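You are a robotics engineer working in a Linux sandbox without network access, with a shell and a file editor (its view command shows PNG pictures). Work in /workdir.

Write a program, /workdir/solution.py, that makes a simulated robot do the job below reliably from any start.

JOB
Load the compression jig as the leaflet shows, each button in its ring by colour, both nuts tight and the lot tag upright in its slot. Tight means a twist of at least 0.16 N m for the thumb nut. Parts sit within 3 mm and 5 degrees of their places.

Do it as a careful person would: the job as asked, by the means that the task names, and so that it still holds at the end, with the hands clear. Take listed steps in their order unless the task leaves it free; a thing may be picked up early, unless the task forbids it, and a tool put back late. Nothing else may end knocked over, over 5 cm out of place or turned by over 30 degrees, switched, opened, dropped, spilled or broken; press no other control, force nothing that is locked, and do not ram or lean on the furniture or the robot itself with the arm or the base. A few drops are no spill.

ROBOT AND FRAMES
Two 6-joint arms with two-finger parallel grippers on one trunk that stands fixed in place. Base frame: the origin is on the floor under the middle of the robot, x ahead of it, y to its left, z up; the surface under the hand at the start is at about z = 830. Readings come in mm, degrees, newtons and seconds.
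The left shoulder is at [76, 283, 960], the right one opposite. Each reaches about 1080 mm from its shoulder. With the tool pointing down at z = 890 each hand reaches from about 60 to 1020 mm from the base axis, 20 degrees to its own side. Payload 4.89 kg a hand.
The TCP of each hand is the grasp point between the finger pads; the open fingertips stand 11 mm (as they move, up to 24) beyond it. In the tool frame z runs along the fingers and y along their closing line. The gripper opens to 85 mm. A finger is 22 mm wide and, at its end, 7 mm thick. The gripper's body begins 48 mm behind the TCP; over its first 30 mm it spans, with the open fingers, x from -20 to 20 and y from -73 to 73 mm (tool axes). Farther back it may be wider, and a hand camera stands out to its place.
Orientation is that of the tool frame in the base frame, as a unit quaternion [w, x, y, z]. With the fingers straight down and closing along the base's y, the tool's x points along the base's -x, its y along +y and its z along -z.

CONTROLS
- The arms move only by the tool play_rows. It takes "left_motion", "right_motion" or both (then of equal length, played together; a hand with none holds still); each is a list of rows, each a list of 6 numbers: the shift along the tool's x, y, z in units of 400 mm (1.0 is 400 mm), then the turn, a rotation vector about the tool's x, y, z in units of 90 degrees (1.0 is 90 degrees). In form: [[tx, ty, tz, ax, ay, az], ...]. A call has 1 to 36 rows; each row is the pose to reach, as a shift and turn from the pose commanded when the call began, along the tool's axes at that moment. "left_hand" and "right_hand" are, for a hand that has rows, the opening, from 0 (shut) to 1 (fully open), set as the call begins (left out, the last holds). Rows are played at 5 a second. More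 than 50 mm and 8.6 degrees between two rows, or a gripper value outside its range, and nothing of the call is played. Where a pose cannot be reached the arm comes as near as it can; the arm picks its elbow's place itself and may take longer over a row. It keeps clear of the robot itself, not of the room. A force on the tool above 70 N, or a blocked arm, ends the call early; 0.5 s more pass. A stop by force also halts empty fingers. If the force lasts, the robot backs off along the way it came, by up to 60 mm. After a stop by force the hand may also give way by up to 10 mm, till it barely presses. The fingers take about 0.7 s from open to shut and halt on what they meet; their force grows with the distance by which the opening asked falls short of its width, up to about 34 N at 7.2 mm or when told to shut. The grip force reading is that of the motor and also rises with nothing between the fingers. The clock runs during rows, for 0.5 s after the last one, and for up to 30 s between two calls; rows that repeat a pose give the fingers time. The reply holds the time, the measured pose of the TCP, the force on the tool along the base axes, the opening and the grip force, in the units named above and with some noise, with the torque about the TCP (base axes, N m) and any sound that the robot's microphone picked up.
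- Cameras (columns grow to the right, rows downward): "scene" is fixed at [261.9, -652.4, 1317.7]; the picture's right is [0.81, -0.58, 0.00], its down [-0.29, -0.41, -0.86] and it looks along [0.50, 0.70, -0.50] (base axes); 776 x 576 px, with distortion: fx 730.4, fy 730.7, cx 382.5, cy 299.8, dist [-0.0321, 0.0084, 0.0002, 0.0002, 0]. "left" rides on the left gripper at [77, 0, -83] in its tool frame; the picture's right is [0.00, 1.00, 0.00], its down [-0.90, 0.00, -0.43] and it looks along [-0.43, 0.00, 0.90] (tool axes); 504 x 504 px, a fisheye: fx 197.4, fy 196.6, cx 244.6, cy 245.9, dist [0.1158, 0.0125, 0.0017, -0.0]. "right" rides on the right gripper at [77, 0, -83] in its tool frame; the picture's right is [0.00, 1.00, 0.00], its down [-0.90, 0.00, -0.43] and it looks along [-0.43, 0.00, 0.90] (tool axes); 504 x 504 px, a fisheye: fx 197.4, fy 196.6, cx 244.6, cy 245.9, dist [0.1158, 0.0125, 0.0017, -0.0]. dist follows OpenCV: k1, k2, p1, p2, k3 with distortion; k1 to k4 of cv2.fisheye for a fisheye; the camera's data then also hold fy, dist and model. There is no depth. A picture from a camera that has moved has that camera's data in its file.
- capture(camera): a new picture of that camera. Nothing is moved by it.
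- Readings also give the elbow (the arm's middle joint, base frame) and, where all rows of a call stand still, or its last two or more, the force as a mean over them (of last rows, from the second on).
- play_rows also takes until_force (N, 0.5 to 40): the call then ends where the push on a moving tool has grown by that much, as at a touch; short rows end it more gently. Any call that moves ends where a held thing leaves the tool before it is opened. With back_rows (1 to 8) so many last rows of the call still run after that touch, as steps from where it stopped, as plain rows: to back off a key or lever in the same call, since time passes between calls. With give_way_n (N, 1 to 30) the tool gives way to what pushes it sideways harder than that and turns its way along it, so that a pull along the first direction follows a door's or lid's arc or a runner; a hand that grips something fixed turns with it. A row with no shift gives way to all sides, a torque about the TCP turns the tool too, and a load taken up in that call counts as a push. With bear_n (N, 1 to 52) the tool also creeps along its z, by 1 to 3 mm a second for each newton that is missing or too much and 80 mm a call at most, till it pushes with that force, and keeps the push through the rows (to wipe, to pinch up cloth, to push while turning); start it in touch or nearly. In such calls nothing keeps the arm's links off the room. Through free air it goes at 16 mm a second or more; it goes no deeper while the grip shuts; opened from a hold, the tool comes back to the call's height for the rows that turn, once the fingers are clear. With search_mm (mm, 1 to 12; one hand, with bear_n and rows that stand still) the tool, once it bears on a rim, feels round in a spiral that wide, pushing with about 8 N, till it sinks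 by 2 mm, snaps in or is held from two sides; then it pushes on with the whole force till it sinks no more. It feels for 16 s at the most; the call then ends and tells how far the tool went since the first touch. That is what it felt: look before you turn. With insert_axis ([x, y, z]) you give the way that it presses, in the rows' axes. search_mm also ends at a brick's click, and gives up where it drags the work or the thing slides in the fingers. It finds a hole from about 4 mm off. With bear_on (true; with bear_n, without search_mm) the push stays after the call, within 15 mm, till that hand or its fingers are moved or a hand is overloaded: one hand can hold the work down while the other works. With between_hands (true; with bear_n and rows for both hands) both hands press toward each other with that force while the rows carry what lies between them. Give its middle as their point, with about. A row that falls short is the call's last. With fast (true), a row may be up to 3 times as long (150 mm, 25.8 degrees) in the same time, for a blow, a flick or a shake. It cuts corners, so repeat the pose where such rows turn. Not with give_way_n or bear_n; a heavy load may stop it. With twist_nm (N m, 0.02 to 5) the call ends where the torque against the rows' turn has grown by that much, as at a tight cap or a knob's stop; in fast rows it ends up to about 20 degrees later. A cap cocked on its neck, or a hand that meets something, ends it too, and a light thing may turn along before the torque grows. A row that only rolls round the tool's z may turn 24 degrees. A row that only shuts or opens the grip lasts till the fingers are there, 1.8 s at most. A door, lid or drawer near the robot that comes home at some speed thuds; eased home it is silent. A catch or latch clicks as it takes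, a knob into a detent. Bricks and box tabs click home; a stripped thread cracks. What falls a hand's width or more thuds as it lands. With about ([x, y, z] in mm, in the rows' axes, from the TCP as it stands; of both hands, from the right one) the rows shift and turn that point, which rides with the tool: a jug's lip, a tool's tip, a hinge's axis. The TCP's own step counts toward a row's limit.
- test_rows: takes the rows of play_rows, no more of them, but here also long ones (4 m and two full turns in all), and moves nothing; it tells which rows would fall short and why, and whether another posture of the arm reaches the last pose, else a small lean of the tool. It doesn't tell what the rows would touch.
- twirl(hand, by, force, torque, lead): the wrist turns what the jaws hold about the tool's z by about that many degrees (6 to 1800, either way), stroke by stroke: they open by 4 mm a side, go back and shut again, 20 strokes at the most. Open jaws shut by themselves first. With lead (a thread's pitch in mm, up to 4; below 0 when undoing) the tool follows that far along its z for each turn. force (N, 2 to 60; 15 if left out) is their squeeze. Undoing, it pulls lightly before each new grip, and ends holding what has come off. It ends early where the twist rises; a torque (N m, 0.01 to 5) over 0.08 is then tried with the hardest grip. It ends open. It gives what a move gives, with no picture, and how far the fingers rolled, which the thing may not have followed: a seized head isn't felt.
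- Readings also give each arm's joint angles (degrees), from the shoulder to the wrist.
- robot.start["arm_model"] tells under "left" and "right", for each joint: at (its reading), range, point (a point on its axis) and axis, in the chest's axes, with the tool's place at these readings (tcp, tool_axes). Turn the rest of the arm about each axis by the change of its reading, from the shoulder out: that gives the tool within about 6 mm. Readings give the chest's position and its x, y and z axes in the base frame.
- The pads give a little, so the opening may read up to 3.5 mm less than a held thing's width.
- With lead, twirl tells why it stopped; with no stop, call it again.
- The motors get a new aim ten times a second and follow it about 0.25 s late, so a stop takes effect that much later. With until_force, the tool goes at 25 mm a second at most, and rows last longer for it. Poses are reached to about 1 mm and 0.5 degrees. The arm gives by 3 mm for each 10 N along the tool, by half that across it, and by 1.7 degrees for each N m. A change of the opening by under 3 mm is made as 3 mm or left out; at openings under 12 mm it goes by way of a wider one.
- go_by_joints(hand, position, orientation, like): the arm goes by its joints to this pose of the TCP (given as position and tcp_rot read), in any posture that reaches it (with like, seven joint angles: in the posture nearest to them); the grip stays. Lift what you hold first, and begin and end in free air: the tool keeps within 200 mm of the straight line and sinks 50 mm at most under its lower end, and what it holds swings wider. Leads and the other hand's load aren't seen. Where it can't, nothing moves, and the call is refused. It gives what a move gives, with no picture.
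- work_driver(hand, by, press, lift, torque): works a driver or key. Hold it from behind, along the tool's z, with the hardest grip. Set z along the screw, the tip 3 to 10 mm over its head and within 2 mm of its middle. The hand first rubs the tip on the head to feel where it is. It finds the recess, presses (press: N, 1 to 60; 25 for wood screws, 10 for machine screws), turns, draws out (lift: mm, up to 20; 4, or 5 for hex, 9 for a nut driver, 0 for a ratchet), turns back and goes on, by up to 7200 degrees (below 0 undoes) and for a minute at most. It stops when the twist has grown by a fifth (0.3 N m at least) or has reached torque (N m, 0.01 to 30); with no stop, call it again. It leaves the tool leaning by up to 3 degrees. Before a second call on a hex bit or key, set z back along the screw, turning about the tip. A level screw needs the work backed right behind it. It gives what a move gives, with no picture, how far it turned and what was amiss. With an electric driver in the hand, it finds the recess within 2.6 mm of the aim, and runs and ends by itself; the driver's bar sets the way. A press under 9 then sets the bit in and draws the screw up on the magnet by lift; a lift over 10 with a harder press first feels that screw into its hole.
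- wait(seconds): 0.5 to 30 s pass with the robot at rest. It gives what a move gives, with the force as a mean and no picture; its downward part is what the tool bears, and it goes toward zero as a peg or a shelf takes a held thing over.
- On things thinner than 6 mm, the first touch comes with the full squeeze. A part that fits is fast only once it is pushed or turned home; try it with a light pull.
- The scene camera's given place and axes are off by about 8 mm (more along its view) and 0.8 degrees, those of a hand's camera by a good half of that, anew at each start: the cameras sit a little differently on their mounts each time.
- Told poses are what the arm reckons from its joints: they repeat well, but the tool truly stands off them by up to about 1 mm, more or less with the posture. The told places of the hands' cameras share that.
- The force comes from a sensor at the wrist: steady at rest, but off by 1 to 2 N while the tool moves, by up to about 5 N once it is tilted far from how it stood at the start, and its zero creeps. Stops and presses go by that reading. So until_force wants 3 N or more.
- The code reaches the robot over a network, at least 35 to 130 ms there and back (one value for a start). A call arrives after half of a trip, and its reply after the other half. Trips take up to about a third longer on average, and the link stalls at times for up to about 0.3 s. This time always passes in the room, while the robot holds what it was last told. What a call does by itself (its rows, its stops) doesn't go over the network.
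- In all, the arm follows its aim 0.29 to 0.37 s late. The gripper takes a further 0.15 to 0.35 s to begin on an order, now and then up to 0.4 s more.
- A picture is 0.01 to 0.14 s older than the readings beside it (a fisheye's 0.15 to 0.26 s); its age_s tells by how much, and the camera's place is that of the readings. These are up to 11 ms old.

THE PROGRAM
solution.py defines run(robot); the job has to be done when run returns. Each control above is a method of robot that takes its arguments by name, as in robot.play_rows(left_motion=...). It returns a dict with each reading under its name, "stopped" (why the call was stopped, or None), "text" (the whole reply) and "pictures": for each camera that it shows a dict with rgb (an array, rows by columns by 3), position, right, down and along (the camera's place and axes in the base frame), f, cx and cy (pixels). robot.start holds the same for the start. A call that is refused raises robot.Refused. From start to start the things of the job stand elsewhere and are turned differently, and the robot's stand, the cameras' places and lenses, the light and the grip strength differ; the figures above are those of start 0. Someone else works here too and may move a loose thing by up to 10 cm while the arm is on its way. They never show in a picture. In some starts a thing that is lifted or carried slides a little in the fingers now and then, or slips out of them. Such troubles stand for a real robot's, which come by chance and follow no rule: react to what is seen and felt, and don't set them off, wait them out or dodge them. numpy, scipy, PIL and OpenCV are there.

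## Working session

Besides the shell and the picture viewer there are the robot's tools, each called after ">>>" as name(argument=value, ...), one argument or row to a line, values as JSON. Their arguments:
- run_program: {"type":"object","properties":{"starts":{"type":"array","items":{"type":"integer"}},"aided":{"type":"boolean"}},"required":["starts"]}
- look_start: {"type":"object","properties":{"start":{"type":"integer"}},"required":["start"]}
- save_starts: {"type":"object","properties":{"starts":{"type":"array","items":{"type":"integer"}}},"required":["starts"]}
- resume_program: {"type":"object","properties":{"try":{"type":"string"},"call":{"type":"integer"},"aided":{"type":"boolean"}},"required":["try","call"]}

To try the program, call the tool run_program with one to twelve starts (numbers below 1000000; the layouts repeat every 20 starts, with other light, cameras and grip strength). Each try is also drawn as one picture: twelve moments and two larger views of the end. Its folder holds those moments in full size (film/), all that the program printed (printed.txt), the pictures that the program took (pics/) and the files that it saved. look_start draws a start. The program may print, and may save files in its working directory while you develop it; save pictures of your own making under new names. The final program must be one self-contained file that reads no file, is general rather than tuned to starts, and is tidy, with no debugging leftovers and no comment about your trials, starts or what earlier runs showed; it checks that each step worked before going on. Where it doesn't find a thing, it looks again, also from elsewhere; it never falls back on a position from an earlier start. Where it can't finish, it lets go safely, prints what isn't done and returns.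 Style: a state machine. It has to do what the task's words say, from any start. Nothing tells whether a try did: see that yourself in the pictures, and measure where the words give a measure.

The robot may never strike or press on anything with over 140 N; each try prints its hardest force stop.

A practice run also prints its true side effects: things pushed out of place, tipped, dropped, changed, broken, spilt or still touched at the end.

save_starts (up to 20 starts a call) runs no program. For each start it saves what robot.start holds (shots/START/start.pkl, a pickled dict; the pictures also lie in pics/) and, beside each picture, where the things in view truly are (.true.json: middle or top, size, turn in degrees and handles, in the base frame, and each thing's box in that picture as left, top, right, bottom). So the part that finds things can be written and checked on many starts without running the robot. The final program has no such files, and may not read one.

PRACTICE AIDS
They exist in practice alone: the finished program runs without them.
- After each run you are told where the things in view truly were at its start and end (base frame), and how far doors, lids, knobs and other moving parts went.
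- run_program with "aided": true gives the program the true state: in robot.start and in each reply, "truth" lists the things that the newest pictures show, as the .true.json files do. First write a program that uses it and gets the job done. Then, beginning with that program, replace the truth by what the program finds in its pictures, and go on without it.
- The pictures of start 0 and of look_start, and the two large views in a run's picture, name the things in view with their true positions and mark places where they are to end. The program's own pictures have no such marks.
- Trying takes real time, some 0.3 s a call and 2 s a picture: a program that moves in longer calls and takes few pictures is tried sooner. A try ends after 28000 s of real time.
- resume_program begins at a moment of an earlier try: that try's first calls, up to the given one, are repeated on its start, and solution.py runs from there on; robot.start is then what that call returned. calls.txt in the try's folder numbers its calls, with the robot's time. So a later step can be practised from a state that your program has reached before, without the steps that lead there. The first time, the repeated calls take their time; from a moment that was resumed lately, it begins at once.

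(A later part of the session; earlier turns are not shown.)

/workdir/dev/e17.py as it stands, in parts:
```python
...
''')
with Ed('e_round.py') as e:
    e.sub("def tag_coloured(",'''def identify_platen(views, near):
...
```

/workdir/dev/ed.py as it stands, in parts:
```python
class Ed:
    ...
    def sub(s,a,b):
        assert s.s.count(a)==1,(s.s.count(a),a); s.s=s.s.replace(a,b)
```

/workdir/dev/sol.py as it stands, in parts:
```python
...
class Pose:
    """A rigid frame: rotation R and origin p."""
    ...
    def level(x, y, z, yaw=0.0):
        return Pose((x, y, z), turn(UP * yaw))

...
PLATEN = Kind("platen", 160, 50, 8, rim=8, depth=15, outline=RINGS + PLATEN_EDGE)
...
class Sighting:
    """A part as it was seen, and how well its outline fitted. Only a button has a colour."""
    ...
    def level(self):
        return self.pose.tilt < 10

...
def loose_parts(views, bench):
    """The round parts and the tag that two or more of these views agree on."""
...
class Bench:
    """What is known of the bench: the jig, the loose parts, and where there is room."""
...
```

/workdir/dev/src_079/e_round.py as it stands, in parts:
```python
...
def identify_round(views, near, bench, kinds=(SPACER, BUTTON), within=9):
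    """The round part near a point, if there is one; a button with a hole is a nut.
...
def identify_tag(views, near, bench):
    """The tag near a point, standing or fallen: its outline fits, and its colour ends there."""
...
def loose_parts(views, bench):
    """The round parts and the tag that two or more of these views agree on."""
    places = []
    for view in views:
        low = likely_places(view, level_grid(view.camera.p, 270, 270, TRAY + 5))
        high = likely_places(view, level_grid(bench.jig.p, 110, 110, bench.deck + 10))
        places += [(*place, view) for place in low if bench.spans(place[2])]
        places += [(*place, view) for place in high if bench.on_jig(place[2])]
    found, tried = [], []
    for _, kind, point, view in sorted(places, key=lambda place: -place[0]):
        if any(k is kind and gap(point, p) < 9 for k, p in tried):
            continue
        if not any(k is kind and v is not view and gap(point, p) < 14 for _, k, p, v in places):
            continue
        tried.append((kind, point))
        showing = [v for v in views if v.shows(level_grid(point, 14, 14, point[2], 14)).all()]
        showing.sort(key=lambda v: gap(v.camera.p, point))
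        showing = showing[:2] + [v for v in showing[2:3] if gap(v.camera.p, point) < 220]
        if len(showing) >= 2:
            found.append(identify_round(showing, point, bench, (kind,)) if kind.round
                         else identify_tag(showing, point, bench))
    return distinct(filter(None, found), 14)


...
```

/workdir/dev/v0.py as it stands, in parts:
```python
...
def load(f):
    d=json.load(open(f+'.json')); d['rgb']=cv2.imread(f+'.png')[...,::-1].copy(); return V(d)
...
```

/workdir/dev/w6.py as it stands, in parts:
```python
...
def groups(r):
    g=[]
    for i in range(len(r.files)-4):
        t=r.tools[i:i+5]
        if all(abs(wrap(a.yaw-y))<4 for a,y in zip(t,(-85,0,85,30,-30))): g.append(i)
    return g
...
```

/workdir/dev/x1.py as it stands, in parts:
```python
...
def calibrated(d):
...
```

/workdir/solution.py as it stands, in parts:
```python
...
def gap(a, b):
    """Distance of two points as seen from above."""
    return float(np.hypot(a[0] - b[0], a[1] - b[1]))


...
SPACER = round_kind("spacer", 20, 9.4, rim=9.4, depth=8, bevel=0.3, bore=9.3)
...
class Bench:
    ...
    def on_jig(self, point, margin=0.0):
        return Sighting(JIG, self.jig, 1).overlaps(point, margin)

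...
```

```bash
cd /workdir/dev && cat src/h_job.py
```

```text
# ----------------------------------------------------------------- the job

class State(Enum):
    SURVEY = auto()
    NEXT = auto()
    FIND = auto()
    SEARCH = auto()
    DRAG = auto()
    PICK = auto()
    SET_ASIDE = auto()
    HAND_OVER = auto()
    CARRY = auto()
    FIT = auto()
    TIGHTEN = auto()
    REGRIP = auto()
    UNSCREW = auto()
    CHECK = auto()
    RECOVER = auto()
    FINISH = auto()
    DONE = auto()


# How often one step may enter a state before the job is given up.
PATIENCE = {State.SURVEY: 3, State.FIND: 40, State.SEARCH: 8, State.PICK: 16, State.CARRY: 14,
            State.REGRIP: 5, State.UNSCREW: 3, State.CHECK: 14, State.RECOVER: 14}


class Job:
    """The state machine; each state is the method of its name and gives the next state."""

    def __init__(self, robot):
        self.robot = robot
        self.hands = [Hand(robot, "left"), Hand(robot, "right")]
        self.hand = self.hands[0]
        self.bench = Bench()
        self.steps = leaflet()
        self.visits = Counter()
        self.step = None
        self.part = None      # the sighting of the part in work
        self.views = []       # the close views of that part
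        self.blocked = []     # grasps that have failed on it
        self.drawn = None     # from where and which way it was last dragged
        self.held = None      # its pose in the tool's frame, while it is held
        self.lost_at = None   # where a part was last known to be

    def run(self):
        state = State.SURVEY
        while state is not State.DONE:
            self.visits[self.step, state] += 1
            if self.visits[self.step, state] > PATIENCE.get(state, np.inf):
                print(f"{self.step or 'survey'}: giving up at {state.name}")
                state = State.FINISH
            try:
                state = getattr(self, state.name.lower())()
            except (Setback, self.robot.Refused) as setback:
                print(f"{self.step or 'survey'}: {setback}")
                state = State.RECOVER

    # The states.

    def survey(self):
        """Look over the bench, calibrate both cameras and take stock."""
        bench = self.bench
        bench.views, ringed = [], []
        for hand in self.hands:
            views, seen = self.sweep(self.use(hand), 50 * (self.visits[None, State.SURVEY] - 1))
            bench.views += views
            ringed += seen
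        ringed = sorted(distinct(ringed, 40), key=lambda part: (part.kind is PLATEN, part.middle[0]))
        for hand in reversed(self.hands):
            for part in ringed:
                wanted = not hand.eye.calibrated or part.kind is JIG and bench.jig is None
                if wanted and hand.reaches(Pose.downward(*part.middle[:2], POST_TOP + 40)):
                    self.calibrate_on(self.use(hand), part)
            if not hand.eye.calibrated:
                raise Setback(f"the {hand.name} camera could not be calibrated")
        if bench.jig is None:
            raise Setback("the jig was not found")
        self.take_stock(bench.views)
        bench.measure()
        return State.NEXT

    def next(self):
        to_do = [step for step in self.steps if step not in self.bench.done]
        if not to_do:
            return State.FINISH
        self.step = to_do[0]
        self.blocked = []
        return State.FIND

    def find(self):
        """Take a close look at the most promising sighting of the part that is needed."""
        bench = self.bench
        plans = [(part, self.plan(part, self.hands)) for part in bench.stock if self.needed(part)]
        plans = [(part, plan) for part, plan in plans if plan]
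        if not plans:
            return State.SEARCH
        guess, plan = max(plans, key=lambda entry: entry[0].score + 0.2 * entry[1].direct + bench.astray(entry[0]))
        plain = guess.score > 0.45 and guess.level
        yaws = self.two_sides(State.FIND, 50) if plain else (-90, -30, 30, 90)
        self.views = self.use(plan.hand).look_around(guess.middle, yaws)
        bench.forget(guess)
        self.part = self.identify(self.views, guess)
        if self.part is None or self.part.score < 0.21:
            if guess.score > 0.3:
                self.lost_at = guess.middle
            return State.FIND
        bench.note([self.part])
        if not (self.part in bench.stock and self.needed(self.part) and self.plan(self.part, [self.hand])):
            return State.FIND
        return State.DRAG if self.awkward(self.part) else State.PICK

    def search(self):
        """Look again for what is missing: first where it was lost, then everywhere, each time from new places."""
        self.bench.tumbled = True
        if self.lost_at is None:
            for hand in self.hands:
                views, _ = self.sweep(self.use(hand), 55 * self.visits[self.step, State.SEARCH] % 160 - 40)
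                self.take_stock(views)
        else:
            hand = self.use(self.nearest_hands(self.lost_at)[0])
            x, y = min(self.lost_at[0], self.bench.back - 40), self.lost_at[1]
            self.lost_at = None
            self.take_stock([hand.look_from((x + dx, y + dy), LOOKOUT - 30, yaw) for dx, dy, yaw in (
                (-60, -10, 90), (40, -10, 90), (40, 0, 0), (40, 10, -90), (-60, 10, -90))])
        return State.NEXT

    def drag(self):
        """Draw an awkward part into the open, with the shut fingertips on its top."""
        hand, part = self.hand, self.part
        way = open_side(self.views, part, self.drag_ways(part))
        tool = Pose.downward(*part.middle, wrap(way + 90, 180)).shifted((finger_reach(0) - 3) * UP)
        self.blocked, self.drawn = [], (part.middle, way)
        hand.travel(tool.at_height(OVERHEAD), 0)
        if hand.feel(tool):
            hand.play([hand.pose.shifted(far * heading(way)) for far in range(0, 31, 2)],
                      bear_n=10 if part.kind is PLATEN else 4)
            self.bench.forget(part)
            self.bench.note([Sighting(part.kind, part.pose.shifted(30 * heading(way)), part.score, part.colour)])
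        hand.rise(OVERHEAD)
        return State.FIND

    def pick(self):
        """Come down over the part and take it."""
        hand, part = self.hand, self.part
        grasp = self.plan(part, [hand]).grasp
        hand.travel(grasp.at_height(OVERHEAD), grasp_opening(part.kind), settle=1)
        self.blocked.append(grasp)
        hand.feel(grasp, settle=2)
        short = np.linalg.norm(hand.pose.p - grasp.p) > 2.8
        depth = -part.pose.local(hand.pose.apply((0, 0, finger_reach(hand.opening))))[2]
        if short and (part.kind is not PLATEN or depth < 3):
            raise Setback("something is in the way of the fingers")
        self.bench.forget(part)
        self.held = in_tool(hand.pose, part)
        self.held.p[1] = 0.0
        if short or part.kind is FALLEN_TAG:
            hand.pinch()
        else:
            hand.grip(0)
        if not hand.grips(part.kind, part.on_edge):
            raise Setback("the part is not between the fingers")
        if not self.lift():
            return State.CHECK
        self.blocked, self.drawn = [], None
        square = hand.holds(part.kind) and (part.level or part.kind is PLATEN or self.in_slot(part))
        if not (square and self.direct(hand, part, self.held)):
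            return State.SET_ASIDE
        return State.HAND_OVER if part.kind is FALLEN_TAG or part.upturned else State.CARRY

    def set_aside(self):
        """Put the held part down, to be taken afresh: flat, and where both hands can get it."""
        hand, kind = self.hand, self.part.kind
        goes_back = kind is PLATEN or kind is TAG and self.part.level or self.in_slot(self.part)
        spot = self.part.pose if goes_back else self.resting_place(kind)
        if kind.round:
            lean = wrap(np.degrees(np.arctan2(self.held.R[0, 2], -self.held.R[2, 2])), 180)
            most = 35 if abs(lean) > 55 else 25
            tool = Pose.downward(0, 0, 0) @ Pose(R=turn((0, np.clip(lean, -most, most), 0)))
            goal = tool.shifted(spot.p - UP * kind.rim / 2 - (tool @ self.held).apply((0, 0, -kind.rim / 2)))
        else:
            ways = (spot,) if kind is FALLEN_TAG else (spot, spot @ HALF_TURN)
            goal = min((way @ self.held.inverse() for way in ways),
                       key=lambda pose: abs(wrap(pose.yaw - hand.pose.yaw)))
        hand.travel(goal.at_height(self.carrying_height()), settle=0)
        if not hand.feel(goal.shifted(-8 * UP)):
            raise Setback("the part has not touched down")
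        self.let_go()
        self.bench.note([Sighting(kind, spot, 1, self.part.colour)])
        return State.FIND

    def hand_over(self):
        """Pass a fallen tag or an upturned nut to the other hand, which takes it by its top."""
        giver, taker, kind = self.hand, self.partner(self.hand), self.step.kind
        spot = self.resting_place(kind)
        meeting = np.array([max(self.bench.front + 60, 520), 0, BENCH + 210])
        lean = (FACE_TO_FACE if kind is NUT else 45) * taker.side
        top = self.held.apply((FALLEN_TAG.length / 2, 0, -1)) if kind is TAG else self.held.p
        offer = Pose(meeting, turn((lean, 0, 0))) @ Pose.downward(0, 0, 0, 90 * taker.side) @ Pose(-top)
        take = Pose(meeting, turn((-lean, 0, 0))) @ plain_hold(kind).inverse()
        back = Pose((0, 0, -70))
        giver.travel(Pose.downward(*offer.p, 90 * taker.side), settle=0)
        giver.move(offer, settle=3)
        taker.travel(Pose.downward(*(take @ back).p), grasp_opening(kind), settle=0)
        taker.move(take @ back, settle=3)
        taker.feel(take.shifted(giver.pose.apply(top) - meeting), settle=2)
        with contextlib.suppress(Setback):  # the giver may lose its hold as these fingers shut
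            taker.grip(0)
        if taker.holds(kind):
            self.hand, self.part, self.held = taker, Sighting(kind, spot, 1), plain_hold(kind)
        self.partner(self.hand).grip(55)
        for hand in (taker, giver):
            hand.move(hand.pose @ back, settle=0)
        for hand, yaw in ((taker, 0), (giver, 90 * taker.side)):
            hand.move(Pose.downward(*hand.pose.p, yaw), settle=0)
        self.use(self.hand)
        return State.CARRY if self.hand is taker and self.seating(taker, self.held) else State.SET_ASIDE

    def carry(self):
        """Bring the part over its seat, and see how it is held and where the jig is."""
        hand, kind = self.hand, self.part.kind
        over = self.seating(hand, self.held).at_height(self.carrying_height())
        if kind is PLATEN:  # straight over the jig it would hide it
            over = over @ Pose((0, np.copysign(30, over.local(hand.shoulder)[1]), 0))
        hand.travel(over)
        view = hand.look()
        if kind is not TAG:
            seen = locate_held(view, kind, self.held)
            self.held = in_tool(view.tool, seen, level=seen.pose.tilt < 12)
            if seen.pose.tilt >= 12:
                return State.SET_ASIDE
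        if not self.track_jig([view]):
            self.relocate_jig()
        return State.FIT if hand.holds(kind) and self.seating(hand, self.held) else State.SET_ASIDE

    def fit(self):
        """Lower the part into its seat; where it meets a rim, let it find its way in."""
        hand, step = self.hand, self.step
        goal = self.seating(hand, self.held)
        rim = {BUTTON: step.floor, TAG: SLOT_TOP}.get(step.kind, POST_TOP) - step.floor
        home = NUT_TRAVEL if step.kind is NUT else 0.0
        hand.move(goal.at_height(self.carrying_height()))
        if step.kind is TAG:
            self.lead_in(goal)
        hand.feel(goal.shifted(-9 * UP))
        for options, over in (({"give_way_n": 3}, home), ({"search_mm": 4}, rim - 4), ({"give_way_n": 3}, home)):
            if step.kind is not BUTTON and max(over, home) + 1.5 < hand.pose.p[2] - goal.p[2] < rim + 10:
                hand.press(8, **options)
                hand.feel(hand.pose.at_height(goal.p[2] - 9))
        short, aside = hand.pose.p[2] - goal.p[2] - home, gap(hand.pose.p, goal.p)
        if not (-7 if step.kind is NUT else -10) < short < (10 if step.kind is TAG else 7) or aside > 5:
            raise Setback(f"the part stops {short:.0f} mm over its seat and {aside:.0f} mm beside it")
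        if step.kind is NUT:
            if not hand.catch_thread():
                raise Setback("the nut has not caught its thread")
            self.held = None
            return State.TIGHTEN
        felt = step.kind is SPACER and hand.holds(SPACER) and abs(short) < 3  # the post must be in its bore
        self.let_go()
        if felt:
            self.bench.complete(step)
        return State.NEXT if felt else State.CHECK

    def tighten(self):
        """Run the nut down its post until it takes the full twist."""
        hand = self.hand
        post = hand.pose.p
        for _ in range(5):
            if hand.twirl(720) or not hand.grips(NUT):
                hand.rise(OVERHEAD)
                return State.CHECK
            hand.move(Pose.downward(*post[:2], hand.pose.p[2]))
        print(f"{self.step}: it does not come tight")
        return State.UNSCREW

    def regrip(self):
        """Go back to a nut that stands high on its post: to run it down, or failing that to take it off."""
        grasp = grasp_pose(self.part, 0)
        self.hand.travel(grasp.at_height(OVERHEAD), grasp_opening(NUT))
        self.hand.feel(grasp)
        return State.TIGHTEN if self.visits[self.step, State.REGRIP] % 2 else State.UNSCREW

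    def unscrew(self):
        """Take the nut between the fingers off its post, to be put on afresh."""
        hand = self.hand
        post = hand.pose.p
        for _ in range(5):
            if hand.twirl(-720):
                self.held = plain_hold(NUT)
                return State.RECOVER
            hand.move(Pose.downward(*post[:2], hand.pose.p[2]))
        print(f"{self.step}: it does not come off")
        return State.FINISH

    def check(self):
        """See that the part sits where it belongs, and that the buttons beside it still do."""
        bench, step = self.bench, self.step
        yaws = tag_yaws(bench.jig) if step.kind is TAG else self.two_sides(State.CHECK, 40)
        views = self.hand.look_around(bench.jig.p if step.kind is BUTTON else (bench.jig @ step.seat).p, yaws)
        if not self.track_jig(views) and self.relocate_jig() > 5:
            return State.CHECK
        bench.complete(step)
        following = State.NEXT
        to_see = bench.buttons(step.floor) if step.kind is BUTTON else [step]
        while to_see:
            other = to_see.pop()
            seat = bench.jig @ other.seat
            seen = locate_seated(views, other.kind, seat)
            there = is_there(views, seen, seat)
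            if there and sits_right(views, seen, seat):
                continue
            print(f"{other}: it does not sit right")
            bench.done.remove(other)
            if not there:
                self.lost_at, following = seat.p, State.SEARCH
                to_see += bench.buttons(other.floor - BUTTON.height) if other.kind is PLATEN else []
            elif other.kind is NUT:
                self.part, following = seen, State.REGRIP
            else:
                bench.note([Sighting(other.kind, seen.pose, 1, other.colour)])
        return following

    def recover(self):
        """Get the hand clear, with or without its part, and look for a part that has got away."""
        hand = self.hand
        if self.step is None:
            hand.rise(LOOKOUT)
            return State.SURVEY
        if self.held is None:
            hand.rise(OVERHEAD)
            return State.FIND
        hand.grip(0)
        if not hand.grips(self.part.kind, self.part.on_edge):
            self.let_go()  # the fingers may have shut on something else
            if self.bench.on_jig(hand.pose.p, 20):
                return State.CHECK
            self.lost_at = hand.pose.p
            return State.SEARCH
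        self.use(hand)
        if not self.lift():
            return State.CHECK
        upright = self.part.kind is self.step.kind and self.part.level and not self.part.upturned
        again = self.visits[self.step, State.RECOVER] % 2 and upright and self.seating(hand, self.held)
        return State.CARRY if again else State.SET_ASIDE

    def finish(self):
        """Put down what is still held, get the hands clear and tell what is left undone."""
        actions = [self.set_aside] if self.held is not None else []
        for action in actions + [hand.park for hand in self.hands]:
            try:
                action()
            except (Setback, self.robot.Refused) as setback:
                print(f"While clearing away: {setback}")
        for step in self.steps:
            if step not in self.bench.done:
                print(f"Not done: {step}")
        return State.DONE

    # Looking.

    def two_sides(self, state, spread):
        """The yaws for a pair of views; they change each time a state is repeated, as a glare may spoil one."""
        middle = (-30, 0, 30)[self.visits[self.step, state] % 3]
        return middle - spread, middle + spread

    def sweep(self, hand, offset):
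        """Views over this hand's half of the bench, and the jig and platens in them."""
        views, ringed = [], []
        rows, places = [500, 690], [470, 310, 150, -10]
        for x in rows:
            for y in places:
                views.append(hand.look_from((x, hand.side * (y + offset)), LOOKOUT, -90 * hand.side))
                ringed += ringed_parts(views[-1])
            places.reverse()
            farthest = max((part.middle[0] for part in ringed), default=0)
            if len(rows) == 2 and x == rows[-1] and farthest > x + 70:
                rows.append(farthest - 10)
        return views, ringed

    def calibrate_on(self, hand, part):
        x, y, _ = part.middle
        views = [hand.look_from((x + dx, y + dy), OVERHEAD + dz, yaw) for dx, dy, dz, yaw in (
            (0, 0, 0, -85), (0, 0, 0, 0), (0, 0, 0, 85), (-40, 40, 40, 30), (-40, -40, -20, -30))]
        top = BASE_TOP if part.kind is JIG else TRAY + 16
        pose = calibrate(views, part.kind, Pose.level(x, y, top, part.pose.yaw))
        if pose and part.kind is JIG:
            self.bench.jig = face_slot(views, pose)

    def take_stock(self, views):
        bench = self.bench
        ringed = distinct([part for view in views for part in ringed_parts(view)], 40)
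        bench.note(part for part in ringed if part.kind is PLATEN and gap(part.middle, bench.jig.p) > 10)
        bench.note(loose_parts(views, bench))

    def identify(self, views, guess):
        """What these views show at the place of an earlier sighting."""
        if guess.kind is PLATEN:
            return identify_platen(views, guess.pose)
        if self.in_slot(guess):
            slot = self.bench.jig @ self.steps[-1].seat
            tag = locate_seated(views, TAG, slot)
            return tag if is_there(views, tag, slot) else None
        if guess.kind.round:
            return identify_round(views, guess.middle, self.bench, within=12)
        return identify_tag(views, guess.middle, self.bench)

    def track_jig(self, views):
        """Whether the jig still stands where it did; several views also follow its creep."""
        bench = self.bench
        for view in views:
            if self.step.floor > BASE_TOP or self.step.kind is TAG:
                view.cover(bench.jig.at_height(max(self.step.floor, POST_TOP - 12)), PLATEN)
            if self.held is not None:
                view.cover(view.tool @ self.held, self.part.kind)
        shifts = level_grid((0, 0), 30, 30, 0, 1.5).reshape(-1, 3)
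        scores = np.mean([view.match(LOADED_JIG.outline, bench.jig, shifts) for view in views], axis=0)
        there = scores.max() > 0.45 and np.linalg.norm(shifts[scores.argmax()]) < 2.5
        if there and len(views) > 1:
            bench.jig = align(views, LOADED_JIG.outline, bench.jig, (0.3, 0.3, 0.01, 0.01, 0.01, 0.2), (2, 1.5))
        for view in views:
            view.covers.clear()
        return there

    def relocate_jig(self):
        """Look at the jig from both sides, past what the hand holds; gives how far it has been moved."""
        before = self.bench.jig
        opening = 85 if self.held is None else None
        views = [self.hand.look_from(before.p + (0, y, 0), LOOKOUT - 30, 0, opening) for y in (-130, 130)]
        if not self.track_jig(views):
            places = level_grid((0, 0), 100, 100, 0, 20).reshape(-1, 3)
            poses = [before @ Pose.level(*place, yaw) for place in places for yaw in range(-40, 41, 4)]
            self.bench.jig = locate(views, LOADED_JIG, poses, 10).pose.at_height(BASE_TOP)
            if not self.track_jig(views):
                self.bench.jig = before
                raise Setback("the jig is not to be seen")
        return gap(before.p, self.bench.jig.p)

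    # Planning and handling.

    def partner(self, hand):
        return self.hands[1 - self.hands.index(hand)]

    def use(self, hand):
        """Work with this hand, the other one being out of its way."""
        self.partner(hand).park()
        self.hand = hand
        return hand

    def nearest_hands(self, point):
        return sorted(self.hands, key=lambda hand: gap(hand.shoulder, point))

    def needed(self, part):
        """Whether it is the step's part, or stands so steeply that it has to be laid flat to tell."""
        steep = part.kind.round and part.pose.tilt > 50 and part.score > 0.21
        return steep or (part.kind.name, part.colour) == (self.step.kind.name, self.step.colour)

    def in_slot(self, part):
        """Whether it is the tag, standing in the jig's slot or on it."""
        return part.kind is TAG and gap(part.middle, self.bench.jig.apply((*SLOT_XY, 0))) < 20

    def awkward(self, part):
        """Whether the fingers have failed to get round a part, or it is a fallen tag that they can't take square."""
        failures = sum(gap(grasp.p, part.middle) < 20 for grasp in self.blocked)
        hemmed_in = part.kind is not TAG and failures >= (4 if self.bench.on_jig(part.middle) else 2)
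        return hemmed_in or part.kind is FALLEN_TAG and (part.pose.tilt > 55 or abs(part.pose.R[2, 1]) > 0.2)

    def drag_ways(self, part):
        """Where a part may be drawn; a tag that stands or leans goes across its face first.

        One that hasn't followed goes back, or crosswise if it leans. One that has, but still leans, goes on.
        """
        if self.drawn:
            start, way = self.drawn
            if gap(start, part.middle) < 5:
                return [way + 180] if part.level else [way - 90, way + 90]
            if not part.level:
                return [way]
        ways = range(0, 360, 15)
        if part.kind is FALLEN_TAG and not part.level:
            return sorted(ways, key=lambda way: abs(heading(way) @ part.pose.R[:, 2]))[-6:]
        return ways

    def carrying_height(self):
        """The TCP's height at which the held part clears the jig."""
        return POST_TOP + 16 + self.part.kind.height + self.held.p[2]

    def seating(self, hand, held):
        """The tool's pose that has a part held like this in its seat, if the hand gets there."""
        if self.step.kind.round and held.tilt > 12:
            return None
        seat = self.bench.jig @ self.step.seat
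        seats = [Pose(seat.p)] if self.step.kind is NUT else [seat, seat @ HALF_TURN]
        poses = [seat @ held.inverse() for seat in seats]
        lift = (POST_TOP + 16 - self.step.floor) * UP
        poses = [pose for pose in poses if abs(pose.yaw) < YAW_LIMIT and hand.reaches(pose.shifted(lift))]
        return min(poses, key=lambda pose: abs(pose.yaw), default=None)

    def direct(self, hand, part, held):
        """Whether a part that is held like this gets to its seat without being put down."""
        if part.kind is FALLEN_TAG:
            return held.R[0, 0] < 0 and self.seating(self.partner(hand), plain_hold(TAG)) is not None
        return part.upturned or self.seating(hand, held) is not None

    def plan(self, part, hands):
        """How one of these hands can take a part, if possible in a direct way."""
        options = [grasp for grasp in grasps(part, self.views, self.bench)
                   if not any(alike(grasp, failed, 2, 12) for failed in self.blocked)]
        options.sort(key=lambda grasp: sum(alike(grasp, failed, 20, 40) for failed in self.blocked))
        hands = [hand for hand in self.nearest_hands(part.middle) if hand in hands]
        able = [(hand, grasp) for grasp in options for hand in hands if hand.reaches(grasp.shifted(30 * UP))]
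        for hand, grasp in able:
            if self.direct(hand, part, in_tool(grasp, part, level=True)):
                return Plan(hand, grasp, True)
        return Plan(*able[0], False) if able else None

    def resting_place(self, kind):
        """A clear spot for a part near the hand, if possible in reach of the other hand too."""
        spots = [spot for spot in self.bench.clear_spots(kind, self.hand.pose.p)
                 if gap(spot.p, self.hand.shoulder) > ELBOW_ROOM]
        for hands in (self.hands, [self.hand]):
            for spot in spots:
                if all(hand.spare_reach(Pose.downward(*spot.p[:2], OVERHEAD)) > 30 for hand in hands):
                    return spot
        raise Setback("there is no room to lay the part down")

    def lead_in(self, goal):
        """Put one corner of the tag into the slot, bring it to the slot's end, and stand the tag up there."""
        def tool(along, high, angle, slid=0.0):
            offset = Pose((along, 0, high + slid))
            return goal @ self.held @ offset @ cocked(angle, slid) @ self.held.inverse()

        hand = self.hand
        end = min((-1, 1), key=lambda end: tool(0, 0, 10 * end).tilt + 90 * (not hand.reaches(tool(0, 30, 10 * end))))
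        hand.move(tool(-4 * end, 30, 10 * end), settle=0)
        dipped = tool(-4 * end, 8, 10 * end)
        slid = hand.pose.p[2] - dipped.p[2] + 2 if hand.feel(dipped) else 0.0
        path = ((-4, 10), (-1, 10), (1.6, 10), (1.6, 10), (1.8, 7), (2, 4), (2.3, 1), (2.3, 1), (0, 0), (0, 0))
        hand.play([tool(along * end, 8, angle * end, slid) for along, angle in path])

    def lift(self):
        """Raise the held part; gives whether it came. What is stuck on the jig is left there."""
        hand, height = self.hand, self.carrying_height()
        if self.bench.on_jig(hand.pose.p) and hand.pose.p[2] < height - 5:
            if hand.move(hand.pose.at_height(height), until_force=10):
                self.let_go()
                return False
        hand.rise(height)
        return True

    def let_go(self):
        hand = self.hand
        hand.grip(self.part.kind.width + 11)
        self.held = None
        hand.rise(OVERHEAD)


def run(robot):
    Job(robot).run()
```

```bash
cd /workdir/dev && python - <<'EOF'
from ed import Ed
with Ed('e_round.py') as e:
    e.sub('''    for _, kind, point, view in sorted(places, key=lambda place: -place[0]):
        if any(k is kind and gap(point, p) < 9 for k, p in tried):
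            continue
        if not any(k is kind and v is not view and gap(point, p) < 14 for _, k, p, v in places):
            continue
''','''    places.sort(key=lambda place: -place[0])
    for strength, kind, point, view in places:
        agreeing = [v for _, k, p, v in places if k is kind and v is not view and gap(point, p) < 14]
        if not agreeing or any(k is kind and gap(point, p) < 9 for k, p in tried):
            continue
''')
    e.sub('''        if len(showing) >= 2:
            found.append(identify_round(showing, point, bench, (kind,)) if kind.round
                         else identify_tag(showing, point, bench))
''','''        if len(showing) < 2:
            continue
        part = identify_round(showing, point, bench, (kind,)) if kind.round else identify_tag(showing, point, bench)
        if part is None and kind is SPACER and strength > 0.5 and not bench.on_jig(point):
            part = identify_round([view, agreeing[0]], point, bench, (kind,))  # its mirroring spoils some views
        found.append(part)
''')
EOF
./build.sh final; cd /workdir; awk 'length>118{print FILENAME": "FNR": "length}' solution.py; md5sum solution.py; diff -r dev/src dev/src_079; cat dev/x1.py | head -60; ls runs | tail -20
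```

```text
ce29b2103d04534cbf615a3c4ae55136  solution.py
diff -r dev/src/e_round.py dev/src_079/e_round.py
249,252c249,252
<     places.sort(key=lambda place: -place[0])
<     for strength, kind, point, view in places:
<         agreeing = [v for _, k, p, v in places if k is kind and v is not view and gap(point, p) < 14]
<         if not agreeing or any(k is kind and gap(point, p) < 9 for k, p in tried):
---
>     for _, kind, point, view in sorted(places, key=lambda place: -place[0]):
>         if any(k is kind and gap(point, p) < 9 for k, p in tried):
>             continue
>         if not any(k is kind and v is not view and gap(point, p) < 14 for _, k, p, v in places):
258,263c258,260
<         if len(showing) < 2:
<             continue
<         part = identify_round(showing, point, bench, (kind,)) if kind.round else identify_tag(showing, point, bench)
<         if part is None and kind is SPACER and strength > 0.5 and not bench.on_jig(point):
<             part = identify_round([view, agreeing[0]], point, bench, (kind,))  # its mirroring spoils some views
<         found.append(part)
---
>         if len(showing) >= 2:
>             found.append(identify_round(showing, point, bench, (kind,)) if kind.round
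>                          else identify_tag(showing, point, bench))
from w6 import *
def calibrated(d):
    r=Final(d); T=json.load(open('/workdir/shots/%d/pics/000_scene.true.json'%(r.start%20)))['things']
    T=[t for t in T if t['name'] in('platen','compression jig')]
    for i in groups(r):
        V=[r.view(k) for k in range(i,i+5)]; p=V[1].tool.p
        t=min(T,key=lambda t:gap(t['centre'],p)); kind=PLATEN if t['name']=='platen' else JIG
        pose=calibrate(V,kind,Pose.level(*p[:2],854 if kind is PLATEN else 848,t['yaw']))
        if kind is JIG: r.jig=pose
    return r
if __name__=='__main__':
    rows=[]
    for d,P,first in (('059_start114',(871,18,839.4),0),('059_start112',(635,99,843),0)):
        r=calibrated('/workdir/runs/'+d); P=np.array(P,float)
        L=[(i,gap((r.tools[i]@r.eyes[r.hands[i]].mount).p,P)) for i in range(len(r.files))]
        print(d,len(r.files),[(i,r.hands[i][0],int(r.tools[i].p[2]),int(r.tools[i].yaw)) for i in range(len(r.files)) if gap(r.tools[i].p,P)<25 and r.tools[i].p[2]<1000])
        L=[i for i,g in L if g<200 and r.view(i).shows(P[None])[0]]
        print(L)
        L=L[:8]+L[-16::2] if d[-1]=='4' else L[-32::2]
        rows+=[overlay(r.view(i),[],P,30,3) for i in L]
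    show(tile(rows,8))
072_start210
072_start211
073_start207
074_start210
075_start210
076_start206
077_start206
078_start206
079_start140
079_start141
079_start142
079_start143
079_start144
079_start145
080_start146
080_start147
080_start148
080_start149
080_start150
080_start151
```

```bash
cd /workdir/dev && cat > z7.py <<'EOF'
from x1 import *
import multiprocessing as mp
cv2.setNumThreads(1)
KN={'steel spacer':'spacer','test button':'button','thumb nut':'thumb nut','lot tag':'lot tag','platen':'platen'}
def one(d):
    r=calibrated(d); n=groups(r)[0]
    T=json.load(open('/workdir/shots/%d/pics/000_scene.true.json'%(r.start%20)))['things']
    T=[t for t in T if t['name'] in KN or t['name']=='compression jig']
    b=Bench(); b.jig=r.jig
    b.stock=[Sighting(PLATEN,Pose.level(*t['centre'][:2],854,t['yaw']),1) for t in T if t['name']=='platen']
    xs=[t['centre'][0] for t in T]; b.front,b.back=min(xs),max(xs)
    base=loose_parts([r.view(i) for i in range(n)],b)
    out=[d[-12:]+' found %d'%len(base)]
    out+=['   MISS %s %s t%d'%(t['name'],t['centre'],t['tilt']) for t in T if t['name'] not in('platen','compression jig') and not any(gap(f.middle,t['centre'])<8 for f in base)]
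    out+=['   FALSE %s'%F(f) for f in base if not any(gap(f.middle,t['centre'])<9 for t in T)]
    return '\n'.join(out)
if __name__=='__main__':
    ds=[d for a in sys.argv[1:] for d in sorted(glob.glob('/workdir/runs/%s*'%a))]
    with mp.Pool(2) as P:
        for o in P.imap(one,ds): print(o,flush=True)
EOF
time python z7.py 080_start147 080_start148 079_start140 079_start141; ls ../runs | grep 134
```

```text
080_start147 found 14
   FALSE spacer  [738.   97.7 854.4] tilt 32 yaw -3.2 s 0.20
080_start148 found 13
079_start140 found 15
   FALSE spacer  [792.8 -19.5 841.5] tilt 56 yaw -24.3 s 0.21
   FALSE spacer  [817.6 153.1 856.8] tilt 43 yaw 1.4 s 0.20
079_start141 found 13
066_start134
real	0m46.464s
user	1m30.637s
sys	0m1.046s
```

```bash
cd /workdir && cp -r dev/src dev/src_081
```

```text
(no output)
```

>>> run_program(
  starts=[152,153,154,155,156,157],
)

```text
start 152: the program ran to its end; ended at 1254 s after 421 calls; force stops 0; side effects: none; picture: runs/081_start152/film.png
truly, at the start (base frame, mm): compression jig middle [649.0, -2.0, 865.0], turned 88.0 degrees; steel spacer middle [503.0, 361.0, 835.0], turned 114.0 degrees; steel spacer middle [694.0, 358.0, 839.0], turned 155.0 degrees; test button middle [754.0, 240.0, 844.0], turned -90.0 degrees; test button middle [604.0, 235.0, 844.0], turned 162.0 degrees; test button middle [624.0, 422.0, 836.0], turned 142.0 degrees; platen middle [654.0, -230.0, 850.0], turned -90.0 degrees; steel spacer middle [636.0, 124.0, 839.0], turned -1.0 degrees; steel spacer middle [786.0, 76.0, 835.0], turned -127.0 degrees; test button middle [589.0, 160.0, 842.0], turned 50.0 degrees; test button middle [754.0, 175.0, 844.0], turned -90.0 degrees; test button middle [817.0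, 369.0, 836.0], turned 168.0 degrees; platen middle [742.0, -230.0, 850.0], turned -90.0 degrees; lot tag middle [750.0, -355.0, 859.0], turned 0.0 degrees; thumb nut middle [536.0, -258.0, 838.0], turned 145.0 degrees; thumb nut middle [722.0, -447.0, 838.0], turned 162.0 degrees
truly, at the end (base frame, mm): compression jig middle [649.0, -2.0, 865.0], turned 88.0 degrees; steel spacer middle [652.0, 64.0, 873.0], turned -107.0 degrees; platen middle [649.0, -2.0, 864.0], turned 88.0 degrees; steel spacer middle [647.0, -68.0, 873.0], turned 159.0 degrees; steel spacer middle [646.0, -67.0, 853.0], turned -77.0 degrees; test button middle [647.0, -37.0, 875.0], turned 157.0 degrees; test button middle [649.0, -1.0, 875.0], turned -13.0 degrees; test button middle [650.0, 35.0, 875.0], turned -153.0 degrees; platen middle [649.0, -1.0, 885.0], turned -92.0 degrees; lot tag middle [693.0, -66.0, 869.0], turned 88.0 degrees; thumb nut middle [647.0, -68.0, 898.0], turned 105.0 degrees; thumb nut middle [651.0, 64.0, 898.0], turned 142.0 degrees; parts board middle [690.0, -255.0, 840.0], turned -90.0 degrees; parts board middle [690.0, 240.0, 834.0], turned -90.0 degrees
blue button at +36 mm, 0 mm over the base: the part is not between the fingers

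start 153: the program ran to its end; ended at 1207 s after 389 calls; force stops 0; side effects: none; picture: runs/081_start153/film.png
truly, at the start (base frame, mm): compression jig middle [662.0, -82.0, 865.0], turned -163.0 degrees; steel spacer middle [507.0, 271.0, 843.0], turned 66.0 degrees; steel spacer middle [511.0, -5.0, 835.0], turned -116.0 degrees; test button middle [619.0, 143.0, 844.0], turned 120.0 degrees; test button middle [525.0, 163.0, 844.0], turned -19.0 degrees; test button middle [602.0, 290.0, 844.0], turned -103.0 degrees; platen middle [604.0, -280.0, 850.0], turned -90.0 degrees; steel spacer middle [736.0, 102.0, 835.0], turned 15.0 degrees; steel spacer middle [545.0, 341.0, 843.0], turned 134.0 degrees; test button middle [514.0, -80.0, 836.0], turned -108.0 degrees; test button middle [686.0, 36.0, 836.0], turned -89.0 degrees; test button middle [664.0, 264.0, 844.0], turned 75.0 degrees; platen middle [692.0, -280.0, 850.0], turned -90.0 degrees; lot tag middle [700.0, -405.0, 859.0], turned 0.0 degrees; thumb nut middle [577.0, -492.0, 838.0], turned -60.0 degrees; thumb nut middle [657.0, -454.0, 838.0], turned 58.0 degrees
truly, at the end (base frame, mm): compression jig middle [662.0, -82.0, 865.0], turned -163.0 degrees; steel spacer middle [599.0, -101.0, 873.0], turned 3.0 degrees; steel spacer middle [599.0, -101.0, 853.0], turned -129.0 degrees; platen middle [662.0, -82.0, 885.0], turned 16.0 degrees; platen middle [663.0, -82.0, 864.0], turned 17.0 degrees; lot tag middle [707.0, -20.0, 869.0], turned 17.0 degrees; thumb nut middle [599.0, -101.0, 898.0], turned -92.0 degrees; thumb nut middle [725.0, -63.0, 898.0], turned 137.0 degrees; parts board middle [579.0, 229.0, 834.0], turned -103.0 degrees; parts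 board middle [640.0, -305.0, 840.0], turned -90.0 degrees
lot tag at -62 mm, 0 mm over the base: stopped in row 1 (right hand): the held thing left the tool; the commanded pose is now the measured one

start 154: the program ran to its end; ended at 464 s after 239 calls; force stops 0; side effects: sj plate0 is still touched; picture: runs/081_start154/film.png
truly, at the start (base frame, mm): compression jig middle [780.0, 0.0, 865.0], turned -90.0 degrees; steel spacer middle [871.0, 18.0, 835.0], turned -82.0 degrees; steel spacer middle [548.0, 79.0, 835.0], turned -80.0 degrees; test button middle [914.0, 242.0, 836.0], turned -167.0 degrees; test button middle [792.0, 228.0, 844.0], turned -89.0 degrees; test button middle [698.0, 391.0, 836.0], turned 9.0 degrees; platen middle [761.0, -239.0, 850.0], turned -89.0 degrees; steel spacer middle [592.0, 104.0, 835.0], turned -45.0 degrees; steel spacer middle [864.0, -51.0, 835.0], turned 102.0 degrees; test button middle [771.0, 123.0, 844.0], turned -79.0 degrees; test button middle [860.0, 201.0, 844.0], turned 23.0 degrees; test button middle [925.0, 346.0, 836.0], turned 25.0 degrees; platen middle [849.0, -237.0, 850.0], turned -89.0 degrees; lot tag middle [859.0, -362.0, 859.0], turned 1.0 degrees; thumb nut middle [595.0, -139.0, 838.0], turned -3.0 degrees; thumb nut middle [711.0, -365.0, 846.0], turned -111.0 degrees
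truly, at the end (base frame, mm): compression jig middle [780.0, 0.0, 865.0], turned -90.0 degrees; steel spacer middle [871.0, 18.0, 835.0], turned -82.0 degrees; steel spacer middle [548.0, 79.0, 835.0], turned -80.0 degrees; test button middle [781.0, 37.0, 854.0], turned 73.0 degrees; test button middle [780.0, 1.0, 854.0], turned 151.0 degrees; test button middle [780.0, -35.0, 854.0], turned -40.0 degrees; platen middle [740.0, 4.0, 958.0], turned -159.0 degrees; steel spacer middle [780.0, -66.0, 853.0], turned -174.0 degrees; steel spacer middle [780.0, 66.0, 853.0], turned 2.0 degrees; test button middle [771.0, 123.0, 844.0], turned -79.0 degrees; test button middle [860.0, 201.0, 844.0], turned 23.0 degrees; test button middle [925.0, 346.0, 836.0], turned 25.0 degrees; platen middle [849.0, -237.0, 850.0], turned -89.0 degrees; lot tag middle [859.0, -362.0, 859.0], turned 1.0 degrees; thumb nut middle [595.0, -139.0, 838.0], turned -3.0 degrees; thumb nut middle [711.0, -365.0, 846.0], turned -111.0 degrees
platen at +0 mm, 12 mm over the base: the part stops 56 mm over its seat and 14 mm beside it
platen at +0 mm, 12 mm over the base: the part stops 55 mm over its seat and 17 mm beside it
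platen at +0 mm, 12 mm over the base: the part has not touched down
platen at +0 mm, 12 mm over the base: the part stops 56 mm over its seat and 20 mm beside it
platen at +0 mm, 12 mm over the base: the part has not touched down
platen at +0 mm, 12 mm over the base: the part stops 56 mm over its seat and 23 mm beside it
platen at +0 mm, 12 mm over the base: the part has not touched down
platen at +0 mm, 12 mm over the base: the part stops 54 mm over its seat and 27 mm beside it
platen at +0 mm, 12 mm over the base: the part has not touched down
platen at +0 mm, 12 mm over the base: the part stops 55 mm over its seat and 30 mm beside it
platen at +0 mm, 12 mm over the base: the part has not touched down
platen at +0 mm, 12 mm over the base: the part stops 56 mm over its seat and 33 mm beside it
platen at +0 mm, 12 mm over the base: the part has not touched down
platen at +0 mm, 12 mm over the base: the part stops 55 mm over its seat and 36 mm beside it
platen at +0 mm, 12 mm over the base: the part has not touched down
platen at +0 mm, 12 mm over the base: giving up at RECOVER
While clearing away: the part has not touched down
Not done: platen at +0 mm, 12 mm over the base
Not done: spacer at -66 mm, 20 mm over the base
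Not done: spacer at +66 mm, 20 mm over the base
Not done: red button at -36 mm, 20 mm over the base
Not done: yellow button at +0 mm, 20 mm over the base
Not done: green button at +36 mm, 20 mm over the base
Not done: platen at +0 mm, 33 mm over the base
Not done: thumb nut at -66 mm, 41 mm over the base
Not done: thumb nut at +66 mm, 41 mm over the base
Not done: lot tag at -62 mm, 0 mm over the base

start 155: the program ran to its end; ended at 1191 s after 381 calls; force stops 0; side effects: none; picture: runs/081_start155/film.png
truly, at the start (base frame, mm): compression jig middle [630.0, -50.0, 865.0], turned -90.0 degrees; steel spacer middle [577.0, 203.0, 843.0], turned -176.0 degrees; steel spacer middle [461.0, 239.0, 835.0], turned -14.0 degrees; test button middle [743.0, 209.0, 844.0], turned -110.0 degrees; test button middle [638.0, 200.0, 844.0], turned 127.0 degrees; test button middle [666.0, 274.0, 844.0], turned -135.0 degrees; platen middle [634.0, -288.0, 850.0], turned -94.0 degrees; steel spacer middle [760.0, -19.0, 835.0], turned 89.0 degrees; steel spacer middle [414.0, -78.0, 835.0], turned -1.0 degrees; test button middle [667.0, 134.0, 844.0], turned -86.0 degrees; test button middle [736.0, 64.0, 836.0], turned -25.0 degrees; test button middle [779.0, 302.0, 836.0], turned 92.0 degrees; platen middle [722.0, -295.0, 850.0], turned -94.0 degrees; lot tag middle [720.0, -420.0, 859.0], turned -4.0 degrees; thumb nut middle [407.0, -300.0, 838.0], turned 73.0 degrees; thumb nut middle [648.0, -447.0, 842.0], turned 94.0 degrees
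truly, at the end (base frame, mm): compression jig middle [630.0, -50.0, 865.0], turned -90.0 degrees; steel spacer middle [630.0, 16.0, 873.0], turned 105.0 degrees; steel spacer middle [630.0, -116.0, 853.0], turned -105.0 degrees; test button middle [630.0, -13.0, 854.0], turned -141.0 degrees; platen middle [630.0, -50.0, 885.0], turned -90.0 degrees; steel spacer middle [630.0, -116.0, 873.0], turned -162.0 degrees; test button middle [630.0, -13.0, 875.0], turned 171.0 degrees; test button middle [630.0, -50.0, 875.0], turned 174.0 degrees; test button middle [630.0, -86.0, 875.0], turned 43.0 degrees; platen middle [630.0, -50.0, 864.0], turned -90.0 degrees; lot tag middle [584.0, 13.0, 869.0], turned -90.0 degrees; thumb nut middle [630.0, 16.0, 898.0], turned 113.0 degrees; thumb nut middle [630.0, -116.0, 898.0], turned -75.0 degrees; parts board middle [668.0, -316.0, 840.0], turned -94.0 degrees; parts board middle [655.0, 198.0, 834.0], turned -86.0 degrees
spacer at +66 mm, 0 mm over the base: the part is not between the fingers

start 156: the program ran to its end; ended at 1237 s after 393 calls; force stops 0; side effects: none; picture: runs/081_start156/film.png
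truly, at the start (base frame, mm): compression jig middle [680.0, 100.0, 865.0], turned -90.0 degrees; steel spacer middle [658.0, 224.0, 839.0], turned 38.0 degrees; steel spacer middle [684.0, 512.0, 835.0], turned -94.0 degrees; test button middle [760.0, 326.0, 844.0], turned -146.0 degrees; test button middle [663.0, 353.0, 844.0], turned 109.0 degrees; test button middle [618.0, 457.0, 841.0], turned 103.0 degrees; platen middle [664.0, -116.0, 850.0], turned -89.0 degrees; steel spacer middle [543.0, 442.0, 835.0], turned -95.0 degrees; steel spacer middle [818.0, 527.0, 835.0], turned -32.0 degrees; test button middle [697.0, 294.0, 844.0], turned 105.0 degrees; test button middle [754.0, 275.0, 844.0], turned -90.0 degrees; test button middle [776.0, 418.0, 844.0], turned 5.0 degrees; platen middle [752.0, -115.0, 850.0], turned -89.0 degrees; lot tag middle [762.0, -240.0, 859.0], turned 1.0 degrees; thumb nut middle [685.0, -359.0, 838.0], turned 37.0 degrees; thumb nut middle [753.0, -331.0, 838.0], turned -95.0 degrees
truly, at the end (base frame, mm): compression jig middle [680.0, 100.0, 865.0], turned -90.0 degrees; steel spacer middle [680.0, 34.0, 873.0], turned 27.0 degrees; steel spacer middle [679.0, 166.0, 853.0], turned -164.0 degrees; platen middle [681.0, 100.0, 864.0], turned -90.0 degrees; steel spacer middle [680.0, 33.0, 853.0], turned -175.0 degrees; steel spacer middle [679.0, 166.0, 873.0], turned -103.0 degrees; test button middle [680.0, 136.0, 875.0], turned 56.0 degrees; test button middle [680.0, 100.0, 875.0], turned -180.0 degrees; test button middle [680.0, 64.0, 875.0], turned -16.0 degrees; platen middle [681.0, 100.0, 885.0], turned 90.0 degrees; lot tag middle [634.0, 162.0, 869.0], turned 90.0 degrees; thumb nut middle [680.0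, 166.0, 898.0], turned 42.0 degrees; thumb nut middle [680.0, 34.0, 898.0], turned -122.0 degrees; parts board middle [690.0, 340.0, 834.0], turned -90.0 degrees; parts board middle [700.0, -141.0, 840.0], turned -89.0 degrees
blue button at +36 mm, 0 mm over the base: the part is not between the fingers

start 157: the program ran to its end; ended at 1175 s after 391 calls; force stops 0; side effects: none; picture: runs/081_start157/film.png
truly, at the start (base frame, mm): compression jig middle [688.0, 70.0, 865.0], turned 172.0 degrees; steel spacer middle [737.0, 458.0, 835.0], turned -154.0 degrees; steel spacer middle [558.0, 427.0, 835.0], turned 161.0 degrees; test button middle [837.0, 330.0, 836.0], turned -163.0 degrees; test button middle [727.0, 294.0, 844.0], turned -18.0 degrees; test button middle [605.0, 442.0, 836.0], turned 89.0 degrees; platen middle [580.0, -171.0, 850.0], turned -114.0 degrees; steel spacer middle [550.0, 169.0, 835.0], turned 145.0 degrees; steel spacer middle [796.0, 174.0, 835.0], turned -70.0 degrees; test button middle [698.0, 225.0, 844.0], turned -90.0 degrees; test button middle [745.0, 173.0, 842.0], turned 2.0 degrees; test button middle [743.0, 373.0, 844.0], turned 4.0 degrees; platen middle [660.0, -208.0, 850.0], turned -114.0 degrees; lot tag middle [616.0, -325.0, 859.0], turned -24.0 degrees; thumb nut middle [484.0, -223.0, 842.0], turned -18.0 degrees; thumb nut middle [639.0, -431.0, 838.0], turned -7.0 degrees
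truly, at the end (base frame, mm): compression jig middle [688.0, 70.0, 865.0], turned 172.0 degrees; steel spacer middle [622.0, 79.0, 853.0], turned -162.0 degrees; steel spacer middle [623.0, 80.0, 873.0], turned -177.0 degrees; test button middle [724.0, 65.0, 854.0], turned 159.0 degrees; test button middle [688.0, 71.0, 854.0], turned -57.0 degrees; test button middle [653.0, 75.0, 854.0], turned 111.0 degrees; platen middle [688.0, 70.0, 885.0], turned 172.0 degrees; steel spacer middle [754.0, 61.0, 873.0], turned 97.0 degrees; steel spacer middle [753.0, 60.0, 853.0], turned -49.0 degrees; test button middle [724.0, 65.0, 875.0], turned -129.0 degrees; test button middle [688.0, 70.0, 875.0], turned -87.0 degrees; test button middle [652.0, 75.0, 875.0], turned 85.0 degrees; platen middle [689.0, 70.0, 864.0], turned 172.0 degrees; lot tag middle [755.0, 106.0, 869.0], turned -8.0 degrees; thumb nut middle [623.0, 80.0, 898.0], turned 90.0 degrees; thumb nut middle [753.0, 60.0, 898.0], turned -3.0 degrees
lot tag at -62 mm, 0 mm over the base: stopped in row 3 (right hand): the held thing left the tool; the commanded pose is now the measured one
```

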